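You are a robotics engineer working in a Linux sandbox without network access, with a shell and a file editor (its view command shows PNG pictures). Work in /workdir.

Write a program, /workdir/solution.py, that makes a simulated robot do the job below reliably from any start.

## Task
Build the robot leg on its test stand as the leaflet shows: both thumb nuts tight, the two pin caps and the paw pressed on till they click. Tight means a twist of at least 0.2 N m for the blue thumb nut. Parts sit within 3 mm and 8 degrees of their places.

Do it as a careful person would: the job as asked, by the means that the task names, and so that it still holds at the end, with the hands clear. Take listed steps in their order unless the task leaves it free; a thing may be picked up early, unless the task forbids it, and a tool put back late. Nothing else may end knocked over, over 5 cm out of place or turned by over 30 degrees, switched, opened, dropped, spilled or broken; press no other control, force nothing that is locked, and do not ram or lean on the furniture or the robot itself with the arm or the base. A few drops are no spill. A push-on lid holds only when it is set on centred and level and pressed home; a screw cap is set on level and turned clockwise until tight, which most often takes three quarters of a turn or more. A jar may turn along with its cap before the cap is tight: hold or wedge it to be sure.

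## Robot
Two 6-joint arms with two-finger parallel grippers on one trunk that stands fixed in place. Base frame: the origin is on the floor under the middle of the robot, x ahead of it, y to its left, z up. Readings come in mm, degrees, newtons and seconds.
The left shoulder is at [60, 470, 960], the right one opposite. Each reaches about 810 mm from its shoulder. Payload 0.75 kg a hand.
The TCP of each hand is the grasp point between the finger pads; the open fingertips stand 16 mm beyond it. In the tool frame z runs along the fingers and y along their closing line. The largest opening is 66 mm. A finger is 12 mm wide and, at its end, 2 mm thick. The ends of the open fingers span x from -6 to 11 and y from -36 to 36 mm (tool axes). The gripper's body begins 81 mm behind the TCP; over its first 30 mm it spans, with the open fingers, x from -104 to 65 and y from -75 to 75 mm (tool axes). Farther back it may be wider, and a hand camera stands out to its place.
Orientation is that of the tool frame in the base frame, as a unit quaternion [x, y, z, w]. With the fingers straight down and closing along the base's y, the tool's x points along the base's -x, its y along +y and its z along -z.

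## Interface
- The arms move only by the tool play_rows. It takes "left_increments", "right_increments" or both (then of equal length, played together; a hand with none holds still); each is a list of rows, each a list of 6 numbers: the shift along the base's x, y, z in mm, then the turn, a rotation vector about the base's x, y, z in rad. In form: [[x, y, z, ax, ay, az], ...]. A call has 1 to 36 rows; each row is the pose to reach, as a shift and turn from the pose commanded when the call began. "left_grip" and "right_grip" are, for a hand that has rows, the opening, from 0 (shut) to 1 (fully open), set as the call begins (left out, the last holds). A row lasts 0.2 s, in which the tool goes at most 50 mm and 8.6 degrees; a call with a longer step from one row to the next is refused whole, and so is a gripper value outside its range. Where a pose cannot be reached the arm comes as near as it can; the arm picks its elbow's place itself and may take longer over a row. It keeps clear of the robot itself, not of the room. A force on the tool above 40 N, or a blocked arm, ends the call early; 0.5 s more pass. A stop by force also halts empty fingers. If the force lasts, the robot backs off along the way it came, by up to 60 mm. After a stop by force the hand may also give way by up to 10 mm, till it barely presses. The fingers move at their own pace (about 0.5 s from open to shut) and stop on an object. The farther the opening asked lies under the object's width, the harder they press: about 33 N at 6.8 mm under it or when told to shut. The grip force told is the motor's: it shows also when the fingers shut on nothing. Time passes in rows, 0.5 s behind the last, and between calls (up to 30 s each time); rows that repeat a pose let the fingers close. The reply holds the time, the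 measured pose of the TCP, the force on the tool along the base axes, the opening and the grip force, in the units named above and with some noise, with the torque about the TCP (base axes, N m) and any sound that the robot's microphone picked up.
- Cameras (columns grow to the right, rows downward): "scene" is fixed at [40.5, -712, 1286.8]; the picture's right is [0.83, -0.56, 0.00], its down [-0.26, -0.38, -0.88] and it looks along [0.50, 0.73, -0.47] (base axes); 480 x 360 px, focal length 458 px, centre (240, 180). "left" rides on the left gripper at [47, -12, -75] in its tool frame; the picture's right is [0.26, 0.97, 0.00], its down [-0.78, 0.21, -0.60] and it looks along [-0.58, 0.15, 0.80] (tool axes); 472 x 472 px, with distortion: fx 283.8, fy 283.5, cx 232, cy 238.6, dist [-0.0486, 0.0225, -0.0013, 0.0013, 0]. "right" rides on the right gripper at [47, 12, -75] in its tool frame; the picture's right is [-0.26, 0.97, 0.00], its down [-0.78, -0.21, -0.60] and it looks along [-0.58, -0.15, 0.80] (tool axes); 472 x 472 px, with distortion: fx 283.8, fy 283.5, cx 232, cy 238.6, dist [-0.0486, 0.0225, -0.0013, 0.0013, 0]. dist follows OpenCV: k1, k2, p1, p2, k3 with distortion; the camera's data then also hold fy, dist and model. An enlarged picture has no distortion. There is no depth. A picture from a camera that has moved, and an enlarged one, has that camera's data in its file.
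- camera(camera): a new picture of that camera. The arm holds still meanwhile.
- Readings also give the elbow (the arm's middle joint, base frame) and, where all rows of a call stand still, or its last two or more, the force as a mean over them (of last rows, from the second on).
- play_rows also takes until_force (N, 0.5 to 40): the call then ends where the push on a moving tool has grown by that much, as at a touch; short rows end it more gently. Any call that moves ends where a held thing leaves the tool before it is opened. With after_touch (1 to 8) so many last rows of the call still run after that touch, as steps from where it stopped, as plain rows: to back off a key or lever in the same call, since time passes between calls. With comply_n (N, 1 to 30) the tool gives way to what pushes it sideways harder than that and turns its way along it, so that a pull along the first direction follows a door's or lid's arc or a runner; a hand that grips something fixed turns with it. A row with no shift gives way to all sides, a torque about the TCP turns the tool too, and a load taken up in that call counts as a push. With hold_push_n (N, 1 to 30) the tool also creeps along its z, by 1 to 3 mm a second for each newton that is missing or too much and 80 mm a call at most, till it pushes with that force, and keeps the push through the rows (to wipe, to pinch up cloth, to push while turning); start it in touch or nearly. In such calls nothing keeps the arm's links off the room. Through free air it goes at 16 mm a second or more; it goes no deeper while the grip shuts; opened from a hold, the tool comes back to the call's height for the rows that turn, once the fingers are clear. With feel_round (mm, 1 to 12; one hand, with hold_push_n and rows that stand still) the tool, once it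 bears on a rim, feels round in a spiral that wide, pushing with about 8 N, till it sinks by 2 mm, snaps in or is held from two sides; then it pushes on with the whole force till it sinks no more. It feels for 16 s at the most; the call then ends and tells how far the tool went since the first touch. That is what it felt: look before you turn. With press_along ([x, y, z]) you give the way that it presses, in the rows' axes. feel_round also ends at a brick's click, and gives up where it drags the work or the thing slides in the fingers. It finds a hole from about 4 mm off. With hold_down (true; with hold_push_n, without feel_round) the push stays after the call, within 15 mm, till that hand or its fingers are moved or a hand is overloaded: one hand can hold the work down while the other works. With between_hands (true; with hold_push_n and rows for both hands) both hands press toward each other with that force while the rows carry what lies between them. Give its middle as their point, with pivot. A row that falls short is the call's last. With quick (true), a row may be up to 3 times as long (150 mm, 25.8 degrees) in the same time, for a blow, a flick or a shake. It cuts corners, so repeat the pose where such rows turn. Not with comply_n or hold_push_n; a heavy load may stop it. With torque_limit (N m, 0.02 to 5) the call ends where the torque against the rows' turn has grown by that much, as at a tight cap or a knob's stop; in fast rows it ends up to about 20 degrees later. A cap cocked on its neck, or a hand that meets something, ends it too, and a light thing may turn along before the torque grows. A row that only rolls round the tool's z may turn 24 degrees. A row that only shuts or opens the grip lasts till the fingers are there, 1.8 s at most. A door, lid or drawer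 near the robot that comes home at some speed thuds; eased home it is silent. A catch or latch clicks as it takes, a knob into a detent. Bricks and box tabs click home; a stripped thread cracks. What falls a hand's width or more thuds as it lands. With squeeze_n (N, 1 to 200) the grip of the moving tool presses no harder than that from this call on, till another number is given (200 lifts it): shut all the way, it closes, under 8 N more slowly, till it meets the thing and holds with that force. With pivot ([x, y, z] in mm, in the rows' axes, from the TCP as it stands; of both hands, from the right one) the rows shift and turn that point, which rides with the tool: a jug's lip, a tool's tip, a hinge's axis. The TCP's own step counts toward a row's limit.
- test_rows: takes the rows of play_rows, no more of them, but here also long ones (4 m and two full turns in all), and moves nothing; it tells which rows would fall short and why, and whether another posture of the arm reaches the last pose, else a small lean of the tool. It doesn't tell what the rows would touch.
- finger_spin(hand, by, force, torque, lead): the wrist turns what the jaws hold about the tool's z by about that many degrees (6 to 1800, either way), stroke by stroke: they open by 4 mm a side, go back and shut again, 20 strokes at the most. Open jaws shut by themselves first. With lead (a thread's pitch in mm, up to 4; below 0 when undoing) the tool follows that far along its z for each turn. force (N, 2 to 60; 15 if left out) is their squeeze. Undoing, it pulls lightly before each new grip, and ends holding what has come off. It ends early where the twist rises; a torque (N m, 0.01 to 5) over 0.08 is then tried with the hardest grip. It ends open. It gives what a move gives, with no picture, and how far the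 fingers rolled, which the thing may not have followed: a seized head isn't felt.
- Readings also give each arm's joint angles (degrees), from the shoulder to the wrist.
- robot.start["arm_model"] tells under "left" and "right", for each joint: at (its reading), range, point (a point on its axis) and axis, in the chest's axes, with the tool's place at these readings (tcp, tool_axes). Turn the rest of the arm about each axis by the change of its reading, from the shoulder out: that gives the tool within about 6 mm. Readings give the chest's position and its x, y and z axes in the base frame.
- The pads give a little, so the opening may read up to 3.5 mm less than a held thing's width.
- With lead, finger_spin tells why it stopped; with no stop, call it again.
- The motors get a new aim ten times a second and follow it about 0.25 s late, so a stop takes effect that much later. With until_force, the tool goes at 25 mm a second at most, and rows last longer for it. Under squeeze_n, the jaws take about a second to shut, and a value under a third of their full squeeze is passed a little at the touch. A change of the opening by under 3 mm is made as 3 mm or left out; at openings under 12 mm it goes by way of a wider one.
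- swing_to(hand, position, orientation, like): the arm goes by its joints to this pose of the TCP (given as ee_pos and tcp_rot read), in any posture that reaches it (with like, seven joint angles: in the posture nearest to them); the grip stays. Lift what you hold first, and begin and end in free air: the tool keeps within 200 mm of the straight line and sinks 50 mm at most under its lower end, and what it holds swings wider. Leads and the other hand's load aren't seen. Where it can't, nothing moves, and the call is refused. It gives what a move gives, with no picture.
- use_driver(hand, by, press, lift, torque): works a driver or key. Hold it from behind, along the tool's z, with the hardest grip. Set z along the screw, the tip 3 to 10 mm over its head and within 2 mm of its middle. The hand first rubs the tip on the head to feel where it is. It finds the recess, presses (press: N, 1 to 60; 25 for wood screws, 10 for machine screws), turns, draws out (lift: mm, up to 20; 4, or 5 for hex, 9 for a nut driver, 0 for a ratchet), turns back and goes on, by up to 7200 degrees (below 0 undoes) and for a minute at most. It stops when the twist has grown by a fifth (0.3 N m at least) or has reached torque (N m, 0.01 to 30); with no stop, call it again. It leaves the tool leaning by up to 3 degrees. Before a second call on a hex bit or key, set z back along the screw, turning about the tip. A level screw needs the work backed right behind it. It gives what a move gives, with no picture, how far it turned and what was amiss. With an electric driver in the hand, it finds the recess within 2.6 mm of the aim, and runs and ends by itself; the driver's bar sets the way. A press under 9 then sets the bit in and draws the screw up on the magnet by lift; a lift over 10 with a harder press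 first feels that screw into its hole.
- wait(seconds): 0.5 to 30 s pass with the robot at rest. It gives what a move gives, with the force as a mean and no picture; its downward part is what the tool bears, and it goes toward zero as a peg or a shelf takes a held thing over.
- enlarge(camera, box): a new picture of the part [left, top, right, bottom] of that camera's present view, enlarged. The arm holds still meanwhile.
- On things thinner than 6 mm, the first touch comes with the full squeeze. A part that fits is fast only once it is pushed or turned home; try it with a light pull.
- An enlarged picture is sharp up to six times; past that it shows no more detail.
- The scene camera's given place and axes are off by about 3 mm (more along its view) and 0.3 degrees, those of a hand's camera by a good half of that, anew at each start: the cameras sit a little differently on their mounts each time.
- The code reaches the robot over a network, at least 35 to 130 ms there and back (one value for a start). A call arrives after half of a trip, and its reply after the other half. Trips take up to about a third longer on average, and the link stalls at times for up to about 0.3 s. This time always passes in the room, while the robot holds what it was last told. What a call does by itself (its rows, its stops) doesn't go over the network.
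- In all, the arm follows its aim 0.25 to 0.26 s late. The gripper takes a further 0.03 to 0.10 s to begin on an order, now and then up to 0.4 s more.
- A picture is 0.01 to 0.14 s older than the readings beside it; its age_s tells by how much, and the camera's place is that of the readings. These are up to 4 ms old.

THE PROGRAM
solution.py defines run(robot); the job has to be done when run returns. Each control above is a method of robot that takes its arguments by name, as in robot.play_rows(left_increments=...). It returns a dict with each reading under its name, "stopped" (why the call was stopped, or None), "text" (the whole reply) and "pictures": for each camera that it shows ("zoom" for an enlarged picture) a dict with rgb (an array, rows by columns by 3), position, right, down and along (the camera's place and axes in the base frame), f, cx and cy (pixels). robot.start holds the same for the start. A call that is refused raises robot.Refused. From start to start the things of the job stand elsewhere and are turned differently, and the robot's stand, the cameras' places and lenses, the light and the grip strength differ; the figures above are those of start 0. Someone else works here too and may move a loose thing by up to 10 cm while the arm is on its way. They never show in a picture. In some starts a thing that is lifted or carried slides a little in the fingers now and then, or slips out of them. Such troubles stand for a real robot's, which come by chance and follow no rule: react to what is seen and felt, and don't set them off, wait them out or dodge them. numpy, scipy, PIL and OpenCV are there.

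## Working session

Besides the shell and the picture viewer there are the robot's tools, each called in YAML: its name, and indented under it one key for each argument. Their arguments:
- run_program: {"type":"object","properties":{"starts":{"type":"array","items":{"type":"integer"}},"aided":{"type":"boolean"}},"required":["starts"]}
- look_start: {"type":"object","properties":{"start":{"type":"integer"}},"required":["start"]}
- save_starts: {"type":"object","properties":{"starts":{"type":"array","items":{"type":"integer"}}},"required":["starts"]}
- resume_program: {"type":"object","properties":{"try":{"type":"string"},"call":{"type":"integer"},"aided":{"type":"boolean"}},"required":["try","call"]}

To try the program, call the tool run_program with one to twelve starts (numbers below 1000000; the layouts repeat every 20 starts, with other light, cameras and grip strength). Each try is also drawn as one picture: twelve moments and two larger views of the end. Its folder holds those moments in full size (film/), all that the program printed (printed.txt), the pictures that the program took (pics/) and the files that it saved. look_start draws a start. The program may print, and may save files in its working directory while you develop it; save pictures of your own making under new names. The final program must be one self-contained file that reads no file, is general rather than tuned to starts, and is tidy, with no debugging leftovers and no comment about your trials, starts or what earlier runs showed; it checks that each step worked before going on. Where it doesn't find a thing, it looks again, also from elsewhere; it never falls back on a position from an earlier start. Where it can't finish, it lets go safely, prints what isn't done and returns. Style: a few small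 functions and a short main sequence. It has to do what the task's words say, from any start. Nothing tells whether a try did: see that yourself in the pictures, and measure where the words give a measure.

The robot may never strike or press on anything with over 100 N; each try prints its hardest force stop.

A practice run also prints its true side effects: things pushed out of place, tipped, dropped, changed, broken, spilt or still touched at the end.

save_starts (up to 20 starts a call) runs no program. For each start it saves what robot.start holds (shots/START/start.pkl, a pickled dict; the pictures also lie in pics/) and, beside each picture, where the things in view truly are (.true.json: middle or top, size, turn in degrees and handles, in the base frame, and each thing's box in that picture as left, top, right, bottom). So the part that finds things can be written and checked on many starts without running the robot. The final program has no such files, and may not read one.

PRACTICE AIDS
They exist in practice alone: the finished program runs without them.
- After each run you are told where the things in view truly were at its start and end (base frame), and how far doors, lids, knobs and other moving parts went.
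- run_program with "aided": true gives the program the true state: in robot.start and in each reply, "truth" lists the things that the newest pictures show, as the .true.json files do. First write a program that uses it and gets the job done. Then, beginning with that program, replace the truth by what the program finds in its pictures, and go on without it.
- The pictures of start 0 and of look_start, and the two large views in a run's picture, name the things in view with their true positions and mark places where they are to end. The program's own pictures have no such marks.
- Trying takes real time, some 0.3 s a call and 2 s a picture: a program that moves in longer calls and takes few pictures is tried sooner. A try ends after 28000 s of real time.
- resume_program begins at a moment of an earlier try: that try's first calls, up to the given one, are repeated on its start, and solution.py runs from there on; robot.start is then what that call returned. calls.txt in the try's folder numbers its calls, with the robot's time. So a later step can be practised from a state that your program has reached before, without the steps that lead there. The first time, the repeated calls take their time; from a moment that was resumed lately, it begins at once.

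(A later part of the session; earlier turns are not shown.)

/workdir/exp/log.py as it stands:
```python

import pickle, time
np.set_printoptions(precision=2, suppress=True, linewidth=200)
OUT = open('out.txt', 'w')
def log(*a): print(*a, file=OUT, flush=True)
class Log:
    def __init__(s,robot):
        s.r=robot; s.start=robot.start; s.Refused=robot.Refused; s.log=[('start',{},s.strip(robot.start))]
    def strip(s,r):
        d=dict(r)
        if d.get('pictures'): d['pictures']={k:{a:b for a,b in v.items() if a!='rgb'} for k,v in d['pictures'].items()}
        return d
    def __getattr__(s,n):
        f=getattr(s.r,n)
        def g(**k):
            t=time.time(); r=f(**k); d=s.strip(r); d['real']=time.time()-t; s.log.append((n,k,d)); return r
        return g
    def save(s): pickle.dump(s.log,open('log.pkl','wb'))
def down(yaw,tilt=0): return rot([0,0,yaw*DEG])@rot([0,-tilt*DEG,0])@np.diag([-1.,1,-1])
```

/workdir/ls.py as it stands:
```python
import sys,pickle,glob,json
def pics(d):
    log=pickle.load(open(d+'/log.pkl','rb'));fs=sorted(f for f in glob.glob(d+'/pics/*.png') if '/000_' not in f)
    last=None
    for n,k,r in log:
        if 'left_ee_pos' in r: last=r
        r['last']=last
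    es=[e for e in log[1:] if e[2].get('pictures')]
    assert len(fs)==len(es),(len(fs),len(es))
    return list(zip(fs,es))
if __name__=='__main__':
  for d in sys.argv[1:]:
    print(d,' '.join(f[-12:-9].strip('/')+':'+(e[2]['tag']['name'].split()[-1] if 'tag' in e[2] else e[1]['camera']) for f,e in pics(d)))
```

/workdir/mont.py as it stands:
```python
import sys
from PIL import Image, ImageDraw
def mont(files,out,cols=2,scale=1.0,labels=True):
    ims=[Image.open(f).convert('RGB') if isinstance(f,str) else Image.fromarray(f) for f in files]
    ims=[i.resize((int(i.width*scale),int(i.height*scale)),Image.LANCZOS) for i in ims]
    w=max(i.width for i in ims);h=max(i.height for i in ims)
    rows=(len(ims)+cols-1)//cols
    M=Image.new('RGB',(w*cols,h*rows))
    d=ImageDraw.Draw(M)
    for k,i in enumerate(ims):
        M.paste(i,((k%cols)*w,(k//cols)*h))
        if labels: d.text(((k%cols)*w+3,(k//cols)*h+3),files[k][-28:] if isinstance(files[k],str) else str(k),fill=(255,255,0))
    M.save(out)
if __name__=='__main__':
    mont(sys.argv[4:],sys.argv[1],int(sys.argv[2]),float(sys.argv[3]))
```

run_program:
  starts: [20,22,23,31,32,34,37,39]
  aided: true

```text
start 20: the program ran to its end; ended at 97 s after 47 calls; force stops 0; side effects: none; picture: runs/013_start20/film.png
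truly, at the start (base frame, mm): leg test stand middle [461.0, 93.0, 782.0], turned 134.0 degrees; dark thigh frame middle [396.0, 402.0, 776.0], turned -91.0 degrees; purple knee servo middle [420.0, -99.0, 773.0], turned 33.0 degrees; orange crank middle [543.0, -198.0, 761.0], turned -101.0 degrees; small knee bearing middle [411.0, -228.0, 754.0], turned -95.0 degrees; small knee bearing middle [556.0, -109.0, 754.0], turned 81.0 degrees; pale shin middle [586.0, 397.0, 765.0], turned -51.0 degrees; orange link rod middle [454.0, 401.0, 762.0], turned -91.0 degrees; aluminium spacer middle [495.0, -124.0, 761.0], turned 29.0 degrees; aluminium spacer middle [344.0, -158.0, 747.0], turned 90.0 degrees; white thigh cover middle [510.0, 401.0, 762.0], turned -91.0 degrees; white pin cap middle [487.0, -261.0, 756.0], turned -2.0 degrees; white pin cap middle [403.0, -312.0, 756.0], turned 71.0 degrees; blue thumb nut middle [658.0, -57.0, 747.0], turned -80.0 degrees; blue thumb nut middle [662.0, -259.0, 747.0], turned 18.0 degrees; black rubber paw middle [450.0, -329.0, 756.0], turned -151.0 degrees
truly, at the end (base frame, mm): leg test stand middle [461.0, 93.0, 782.0], turned 134.0 degrees; dark thigh frame middle [396.0, 402.0, 776.0], turned -91.0 degrees; purple knee servo middle [420.0, -99.0, 773.0], turned 33.0 degrees; orange crank middle [543.0, -198.0, 761.0], turned -101.0 degrees; small knee bearing middle [411.0, -228.0, 754.0], turned -95.0 degrees; small knee bearing middle [556.0, -109.0, 754.0], turned 81.0 degrees; pale shin middle [586.0, 397.0, 765.0], turned -51.0 degrees; orange link rod middle [454.0, 401.0, 762.0], turned -91.0 degrees; aluminium spacer middle [495.0, -124.0, 761.0], turned 29.0 degrees; aluminium spacer middle [344.0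, -158.0, 747.0], turned 90.0 degrees; white thigh cover middle [510.0, 401.0, 762.0], turned -91.0 degrees; white pin cap middle [487.0, -261.0, 756.0], turned -2.0 degrees; white pin cap middle [403.0, -312.0, 756.0], turned 71.0 degrees; blue thumb nut middle [658.0, -57.0, 747.0], turned -80.0 degrees; blue thumb nut middle [662.0, -259.0, 747.0], turned 18.0 degrees; black rubber paw middle [450.0, -329.0, 756.0], turned -151.0 degrees

start 22: the program ran to its end; ended at 96 s after 43 calls; force stops 0; side effects: none; picture: runs/013_start22/film.png
truly, at the start (base frame, mm): leg test stand middle [469.0, 106.0, 782.0], turned -42.0 degrees; dark thigh frame middle [406.0, 434.0, 776.0], turned -97.0 degrees; purple knee servo middle [375.0, -156.0, 773.0], turned 159.0 degrees; orange crank middle [478.0, -230.0, 761.0], turned -8.0 degrees; small knee bearing middle [557.0, -130.0, 754.0], turned 56.0 degrees; small knee bearing middle [470.0, -72.0, 754.0], turned -118.0 degrees; pale shin middle [594.0, 409.0, 765.0], turned -57.0 degrees; orange link rod middle [464.0, 427.0, 762.0], turned -97.0 degrees; aluminium spacer middle [351.0, -201.0, 750.0], turned -53.0 degrees; aluminium spacer middle [376.0, -238.0, 761.0], turned 100.0 degrees; white thigh cover middle [519.0, 421.0, 762.0], turned -97.0 degrees; white pin cap middle [504.0, -163.0, 756.0], turned 49.0 degrees; white pin cap middle [341.0, -293.0, 745.0], turned -89.0 degrees; blue thumb nut middle [660.0, -115.0, 747.0], turned -135.0 degrees; blue thumb nut middle [571.0, -258.0, 758.0], turned -85.0 degrees; black rubber paw middle [422.0, -327.0, 756.0], turned -143.0 degrees
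truly, at the end (base frame, mm): leg test stand middle [469.0, 106.0, 782.0], turned -42.0 degrees; dark thigh frame middle [406.0, 434.0, 776.0], turned -97.0 degrees; purple knee servo middle [375.0, -156.0, 773.0], turned 159.0 degrees; orange crank middle [478.0, -230.0, 761.0], turned -8.0 degrees; small knee bearing middle [557.0, -130.0, 754.0], turned 56.0 degrees; small knee bearing middle [470.0, -72.0, 754.0], turned -118.0 degrees; pale shin middle [594.0, 409.0, 765.0], turned -57.0 degrees; orange link rod middle [464.0, 427.0, 762.0], turned -97.0 degrees; aluminium spacer middle [351.0, -201.0, 750.0], turned -53.0 degrees; aluminium spacer middle [376.0, -238.0, 761.0], turned 100.0 degrees; white thigh cover middle [519.0, 421.0, 762.0], turned -97.0 degrees; white pin cap middle [504.0, -163.0, 756.0], turned 49.0 degrees; white pin cap middle [341.0, -293.0, 745.0], turned -89.0 degrees; blue thumb nut middle [660.0, -115.0, 747.0], turned -135.0 degrees; blue thumb nut middle [571.0, -258.0, 758.0], turned -85.0 degrees; black rubber paw middle [422.0, -327.0, 756.0], turned -143.0 degrees

start 23: the program ran to its end; ended at 93 s after 51 calls; force stops 0; side effects: none; picture: runs/013_start23/film.png
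truly, at the start (base frame, mm): leg test stand middle [471.0, 170.0, 782.0], turned -172.0 degrees; dark thigh frame middle [399.0, 452.0, 776.0], turned -98.0 degrees; purple knee servo middle [530.0, -200.0, 773.0], turned 37.0 degrees; orange crank middle [397.0, 26.0, 750.0], turned 58.0 degrees; small knee bearing middle [360.0, -189.0, 750.0], turned 119.0 degrees; small knee bearing middle [367.0, -146.0, 754.0], turned 7.0 degrees; pale shin middle [587.0, 423.0, 765.0], turned -58.0 degrees; orange link rod middle [457.0, 443.0, 762.0], turned -98.0 degrees; aluminium spacer middle [485.0, -67.0, 761.0], turned -133.0 degrees; aluminium spacer middle [419.0, -126.0, 761.0], turned -116.0 degrees; white thigh cover middle [512.0, 436.0, 762.0], turned -98.0 degrees; white pin cap middle [372.0, -81.0, 756.0], turned -44.0 degrees; white pin cap middle [552.0, -251.0, 756.0], turned 32.0 degrees; blue thumb nut middle [622.0, -84.0, 758.0], turned 91.0 degrees; blue thumb nut middle [610.0, -249.0, 758.0], turned -4.0 degrees; black rubber paw middle [370.0, -250.0, 760.0], turned 135.0 degrees
truly, at the end (base frame, mm): leg test stand middle [471.0, 170.0, 782.0], turned -172.0 degrees; dark thigh frame middle [399.0, 452.0, 776.0], turned -98.0 degrees; purple knee servo middle [530.0, -200.0, 773.0], turned 37.0 degrees; orange crank middle [397.0, 26.0, 750.0], turned 58.0 degrees; small knee bearing middle [360.0, -189.0, 750.0], turned 119.0 degrees; small knee bearing middle [367.0, -146.0, 754.0], turned 7.0 degrees; pale shin middle [587.0, 423.0, 765.0], turned -58.0 degrees; orange link rod middle [457.0, 443.0, 762.0], turned -98.0 degrees; aluminium spacer middle [485.0, -67.0, 761.0], turned -133.0 degrees; aluminium spacer middle [419.0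, -126.0, 761.0], turned -116.0 degrees; white thigh cover middle [512.0, 436.0, 762.0], turned -98.0 degrees; white pin cap middle [372.0, -81.0, 756.0], turned -44.0 degrees; white pin cap middle [552.0, -251.0, 756.0], turned 32.0 degrees; blue thumb nut middle [622.0, -84.0, 758.0], turned 91.0 degrees; blue thumb nut middle [610.0, -249.0, 758.0], turned -4.0 degrees; black rubber paw middle [370.0, -250.0, 760.0], turned 135.0 degrees

start 31: the program ran to its end; ended at 96 s after 45 calls; force stops 0; side effects: none; picture: runs/013_start31/film.png
truly, at the start (base frame, mm): leg test stand middle [487.0, 150.0, 782.0], turned -82.0 degrees; dark thigh frame middle [353.0, 446.0, 776.0], turned -90.0 degrees; purple knee servo middle [453.0, -172.0, 773.0], turned -12.0 degrees; orange crank middle [489.0, -87.0, 761.0], turned 67.0 degrees; small knee bearing middle [328.0, 22.0, 743.0], turned -86.0 degrees; small knee bearing middle [378.0, -213.0, 754.0], turned 119.0 degrees; pale shin middle [543.0, 443.0, 765.0], turned -50.0 degrees; orange link rod middle [411.0, 445.0, 762.0], turned -90.0 degrees; aluminium spacer middle [371.0, -84.0, 761.0], turned -66.0 degrees; aluminium spacer middle [483.0, -214.0, 761.0], turned 140.0 degrees; white thigh cover middle [467.0, 446.0, 762.0], turned -90.0 degrees; white pin cap middle [323.0, -99.0, 756.0], turned 33.0 degrees; white pin cap middle [305.0, -253.0, 745.0], turned 89.0 degrees; blue thumb nut middle [576.0, -44.0, 758.0], turned -15.0 degrees; blue thumb nut middle [569.0, -243.0, 758.0], turned 138.0 degrees; black rubber paw middle [480.0, -312.0, 749.0], turned 94.0 degrees
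truly, at the end (base frame, mm): leg test stand middle [487.0, 150.0, 782.0], turned -82.0 degrees; dark thigh frame middle [353.0, 446.0, 776.0], turned -90.0 degrees; purple knee servo middle [453.0, -172.0, 773.0], turned -12.0 degrees; orange crank middle [489.0, -87.0, 761.0], turned 67.0 degrees; small knee bearing middle [328.0, 22.0, 743.0], turned -86.0 degrees; small knee bearing middle [378.0, -213.0, 754.0], turned 119.0 degrees; pale shin middle [543.0, 443.0, 765.0], turned -50.0 degrees; orange link rod middle [411.0, 445.0, 762.0], turned -90.0 degrees; aluminium spacer middle [371.0, -84.0, 761.0], turned -66.0 degrees; aluminium spacer middle [483.0, -214.0, 761.0], turned 140.0 degrees; white thigh cover middle [467.0, 446.0, 762.0], turned -90.0 degrees; white pin cap middle [323.0, -99.0, 756.0], turned 33.0 degrees; white pin cap middle [305.0, -253.0, 745.0], turned 89.0 degrees; blue thumb nut middle [576.0, -44.0, 758.0], turned -15.0 degrees; blue thumb nut middle [569.0, -243.0, 758.0], turned 138.0 degrees; black rubber paw middle [480.0, -312.0, 749.0], turned 94.0 degrees

start 32: the program ran to its end; ended at 95 s after 49 calls; force stops 0; side effects: none; picture: runs/013_start32/film.png
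truly, at the start (base frame, mm): leg test stand middle [457.0, 69.0, 782.0], turned -22.0 degrees; dark thigh frame middle [354.0, 358.0, 776.0], turned -93.0 degrees; purple knee servo middle [334.0, -97.0, 762.0], turned -47.0 degrees; orange crank middle [304.0, -158.0, 758.0], turned 91.0 degrees; small knee bearing middle [372.0, -266.0, 754.0], turned -57.0 degrees; small knee bearing middle [426.0, -113.0, 749.0], turned -66.0 degrees; pale shin middle [543.0, 345.0, 765.0], turned -53.0 degrees; orange link rod middle [412.0, 354.0, 762.0], turned -93.0 degrees; aluminium spacer middle [299.0, -189.0, 747.0], turned -95.0 degrees; aluminium spacer middle [353.0, -305.0, 761.0], turned -63.0 degrees; white thigh cover middle [468.0, 352.0, 762.0], turned -93.0 degrees; white pin cap middle [508.0, -180.0, 756.0], turned -19.0 degrees; white pin cap middle [350.0, -367.0, 756.0], turned -130.0 degrees; blue thumb nut middle [570.0, -205.0, 758.0], turned 137.0 degrees; blue thumb nut middle [624.0, -262.0, 747.0], turned -151.0 degrees; black rubber paw middle [443.0, -383.0, 755.0], turned -31.0 degrees
truly, at the end (base frame, mm): leg test stand middle [457.0, 69.0, 782.0], turned -22.0 degrees; dark thigh frame middle [354.0, 358.0, 776.0], turned -93.0 degrees; purple knee servo middle [334.0, -97.0, 762.0], turned -47.0 degrees; orange crank middle [304.0, -158.0, 758.0], turned 91.0 degrees; small knee bearing middle [372.0, -266.0, 754.0], turned -57.0 degrees; small knee bearing middle [426.0, -113.0, 749.0], turned -66.0 degrees; pale shin middle [543.0, 345.0, 765.0], turned -53.0 degrees; orange link rod middle [412.0, 354.0, 762.0], turned -93.0 degrees; aluminium spacer middle [299.0, -189.0, 747.0], turned -95.0 degrees; aluminium spacer middle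 [353.0, -305.0, 761.0], turned -63.0 degrees; white thigh cover middle [468.0, 352.0, 762.0], turned -93.0 degrees; white pin cap middle [508.0, -180.0, 756.0], turned -19.0 degrees; white pin cap middle [350.0, -367.0, 756.0], turned -130.0 degrees; blue thumb nut middle [570.0, -205.0, 758.0], turned 137.0 degrees; blue thumb nut middle [624.0, -262.0, 747.0], turned -151.0 degrees; black rubber paw middle [443.0, -383.0, 755.0], turned -31.0 degrees

start 34: the program ran to its end; ended at 94 s after 45 calls; force stops 0; side effects: none; picture: runs/013_start34/film.png
truly, at the start (base frame, mm): leg test stand middle [515.0, 50.0, 782.0], turned -90.0 degrees; dark thigh frame middle [397.0, 338.0, 776.0], turned -89.0 degrees; purple knee servo middle [379.0, -82.0, 762.0], turned 28.0 degrees; orange crank middle [366.0, -281.0, 761.0], turned -173.0 degrees; small knee bearing middle [518.0, -249.0, 754.0], turned 2.0 degrees; small knee bearing middle [413.0, -132.0, 754.0], turned -90.0 degrees; pale shin middle [586.0, 337.0, 765.0], turned -49.0 degrees; orange link rod middle [455.0, 338.0, 762.0], turned -89.0 degrees; aluminium spacer middle [377.0, -133.0, 761.0], turned 122.0 degrees; aluminium spacer middle [553.0, -251.0, 761.0], turned 178.0 degrees; white thigh cover middle [511.0, 339.0, 762.0], turned -89.0 degrees; white pin cap middle [354.0, -229.0, 745.0], turned 155.0 degrees; white pin cap middle [614.0, -384.0, 745.0], turned 25.0 degrees; blue thumb nut middle [614.0, -111.0, 751.0], turned -66.0 degrees; blue thumb nut middle [593.0, -320.0, 758.0], turned -174.0 degrees; black rubber paw middle [401.0, -338.0, 760.0], turned -150.0 degrees
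truly, at the end (base frame, mm): leg test stand middle [515.0, 50.0, 782.0], turned -90.0 degrees; dark thigh frame middle [397.0, 338.0, 776.0], turned -89.0 degrees; purple knee servo middle [379.0, -82.0, 762.0], turned 28.0 degrees; orange crank middle [366.0, -281.0, 761.0], turned -173.0 degrees; small knee bearing middle [518.0, -249.0, 754.0], turned 2.0 degrees; small knee bearing middle [413.0, -132.0, 754.0], turned -90.0 degrees; pale shin middle [586.0, 337.0, 765.0], turned -49.0 degrees; orange link rod middle [455.0, 338.0, 762.0], turned -89.0 degrees; aluminium spacer middle [377.0, -133.0, 761.0], turned 122.0 degrees; aluminium spacer middle [553.0, -251.0, 761.0], turned 178.0 degrees; white thigh cover middle [511.0, 339.0, 762.0], turned -89.0 degrees; white pin cap middle [354.0, -229.0, 745.0], turned 155.0 degrees; white pin cap middle [614.0, -384.0, 745.0], turned 25.0 degrees; blue thumb nut middle [614.0, -111.0, 751.0], turned -66.0 degrees; blue thumb nut middle [593.0, -320.0, 758.0], turned -174.0 degrees; black rubber paw middle [401.0, -338.0, 760.0], turned -150.0 degrees

start 37: the program ran to its end; ended at 94 s after 45 calls; force stops 0; side effects: none; picture: runs/013_start37/film.png
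truly, at the start (base frame, mm): leg test stand middle [488.0, 167.0, 782.0], turned -3.0 degrees; dark thigh frame middle [399.0, 443.0, 776.0], turned -97.0 degrees; purple knee servo middle [341.0, -165.0, 762.0], turned 122.0 degrees; orange crank middle [431.0, -41.0, 761.0], turned 72.0 degrees; small knee bearing middle [518.0, -23.0, 754.0], turned -117.0 degrees; small knee bearing middle [509.0, -157.0, 754.0], turned 89.0 degrees; pale shin middle [587.0, 419.0, 765.0], turned -57.0 degrees; orange link rod middle [456.0, 436.0, 762.0], turned -97.0 degrees; aluminium spacer middle [414.0, 31.0, 750.0], turned 42.0 degrees; aluminium spacer middle [428.0, -104.0, 761.0], turned -119.0 degrees; white thigh cover middle [512.0, 430.0, 762.0], turned -97.0 degrees; white pin cap middle [350.0, -73.0, 745.0], turned 94.0 degrees; white pin cap middle [356.0, -233.0, 748.0], turned 91.0 degrees; blue thumb nut middle [676.0, -112.0, 747.0], turned 49.0 degrees; blue thumb nut middle [621.0, -259.0, 758.0], turned -77.0 degrees; black rubber paw middle [510.0, -280.0, 756.0], turned -7.0 degrees
truly, at the end (base frame, mm): leg test stand middle [488.0, 167.0, 782.0], turned -3.0 degrees; dark thigh frame middle [399.0, 443.0, 776.0], turned -97.0 degrees; purple knee servo middle [341.0, -165.0, 762.0], turned 122.0 degrees; orange crank middle [431.0, -41.0, 761.0], turned 72.0 degrees; small knee bearing middle [518.0, -23.0, 754.0], turned -117.0 degrees; small knee bearing middle [509.0, -157.0, 754.0], turned 89.0 degrees; pale shin middle [587.0, 419.0, 765.0], turned -57.0 degrees; orange link rod middle [456.0, 436.0, 762.0], turned -97.0 degrees; aluminium spacer middle [414.0, 31.0, 750.0], turned 42.0 degrees; aluminium spacer middle [428.0,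 -104.0, 761.0], turned -119.0 degrees; white thigh cover middle [512.0, 430.0, 762.0], turned -97.0 degrees; white pin cap middle [350.0, -73.0, 745.0], turned 94.0 degrees; white pin cap middle [356.0, -233.0, 748.0], turned 91.0 degrees; blue thumb nut middle [676.0, -112.0, 747.0], turned 49.0 degrees; blue thumb nut middle [621.0, -259.0, 758.0], turned -77.0 degrees; black rubber paw middle [510.0, -280.0, 756.0], turned -7.0 degrees

start 39: the program ran to its end; ended at 92 s after 49 calls; force stops 0; side effects: none; picture: runs/013_start39/film.png
truly, at the start (base frame, mm): leg test stand middle [439.0, 69.0, 782.0], turned -167.0 degrees; dark thigh frame middle [353.0, 346.0, 776.0], turned -90.0 degrees; purple knee servo middle [409.0, -79.0, 765.0], turned 89.0 degrees; orange crank middle [369.0, -272.0, 761.0], turned -76.0 degrees; small knee bearing middle [294.0, -146.0, 743.0], turned -46.0 degrees; small knee bearing middle [509.0, -183.0, 754.0], turned 91.0 degrees; pale shin middle [543.0, 343.0, 765.0], turned -50.0 degrees; orange link rod middle [411.0, 345.0, 762.0], turned -90.0 degrees; aluminium spacer middle [423.0, -310.0, 761.0], turned 59.0 degrees; aluminium spacer middle [497.0, -125.0, 761.0], turned -108.0 degrees; white thigh cover middle [467.0, 346.0, 762.0], turned -90.0 degrees; white pin cap middle [460.0, -183.0, 756.0], turned 119.0 degrees; white pin cap middle [573.0, -377.0, 748.0], turned -2.0 degrees; blue thumb nut middle [630.0, -191.0, 747.0], turned -44.0 degrees; blue thumb nut middle [624.0, -259.0, 747.0], turned 163.0 degrees; black rubber paw middle [342.0, -347.0, 760.0], turned -71.0 degrees
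truly, at the end (base frame, mm): leg test stand middle [439.0, 69.0, 782.0], turned -167.0 degrees; dark thigh frame middle [353.0, 346.0, 776.0], turned -90.0 degrees; purple knee servo middle [409.0, -79.0, 765.0], turned 89.0 degrees; orange crank middle [369.0, -272.0, 761.0], turned -76.0 degrees; small knee bearing middle [294.0, -146.0, 743.0], turned -46.0 degrees; small knee bearing middle [509.0, -183.0, 754.0], turned 91.0 degrees; pale shin middle [543.0, 343.0, 765.0], turned -50.0 degrees; orange link rod middle [411.0, 345.0, 762.0], turned -90.0 degrees; aluminium spacer middle [423.0, -310.0, 761.0], turned 59.0 degrees; aluminium spacer middle [497.0, -125.0, 761.0], turned -108.0 degrees; white thigh cover middle [467.0, 346.0, 762.0], turned -90.0 degrees; white pin cap middle [460.0, -183.0, 756.0], turned 119.0 degrees; white pin cap middle [573.0, -377.0, 748.0], turned -2.0 degrees; blue thumb nut middle [630.0, -191.0, 747.0], turned -44.0 degrees; blue thumb nut middle [624.0, -259.0, 747.0], turned 163.0 degrees; black rubber paw middle [342.0, -347.0, 760.0], turned -71.0 degrees
```

```bash
cd /workdir; ls runs; ls -la --time-style=full-iso runs/013*/log.pkl | cut -c30-; python3 ls.py runs/013_start20
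```

```text
002_start0
003_start0
004_start0
005_start0
006_start18
007_start11
007_start13
007_start2
008_start11
008_start3
008_start7
009_start7
010_start7
011_start7
012_start7
013_start20
013_start22
013_start23
013_start31
013_start32
013_start34
013_start37
013_start39
69 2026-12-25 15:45:25.832611462 +0000 runs/013_start20/log.pkl
41 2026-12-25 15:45:22.816611335 +0000 runs/013_start22/log.pkl
00 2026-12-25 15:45:39.200039479 +0000 runs/013_start23/log.pkl
67 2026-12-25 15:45:38.551408015 +0000 runs/013_start31/log.pkl
19 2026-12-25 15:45:26.616611495 +0000 runs/013_start32/log.pkl
38 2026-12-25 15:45:35.444119172 +0000 runs/013_start34/log.pkl
42 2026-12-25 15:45:23.933809639 +0000 runs/013_start37/log.pkl
76 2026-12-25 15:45:38.997179003 +0000 runs/013_start39/log.pkl
runs/013_start20 004:left 006:left 009:left 011:left 014:left 018:left 021:left 023:left 024:left 028:right 029:right 032:right 033:right 036:right 038:right 039:right 040:right 043:right 044:right 046:right 047:right 050:right 051:right 053:right 054:right 055:right 056:right
```

```bash
cd /workdir; cat > an.py <<'E'
from dev import *
fs=[]
for d in ('runs/013_start20','runs/013_start37'):
    fs+=[f for f,e in pics(d) if e[1]['box'][2]-e[1]['box'][0]>400][(0 if '20' in d[-2:] else 8):]
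mont(fs,'v/a.png',6,.56)
E
python3 an.py
```

```text
(no output)
```

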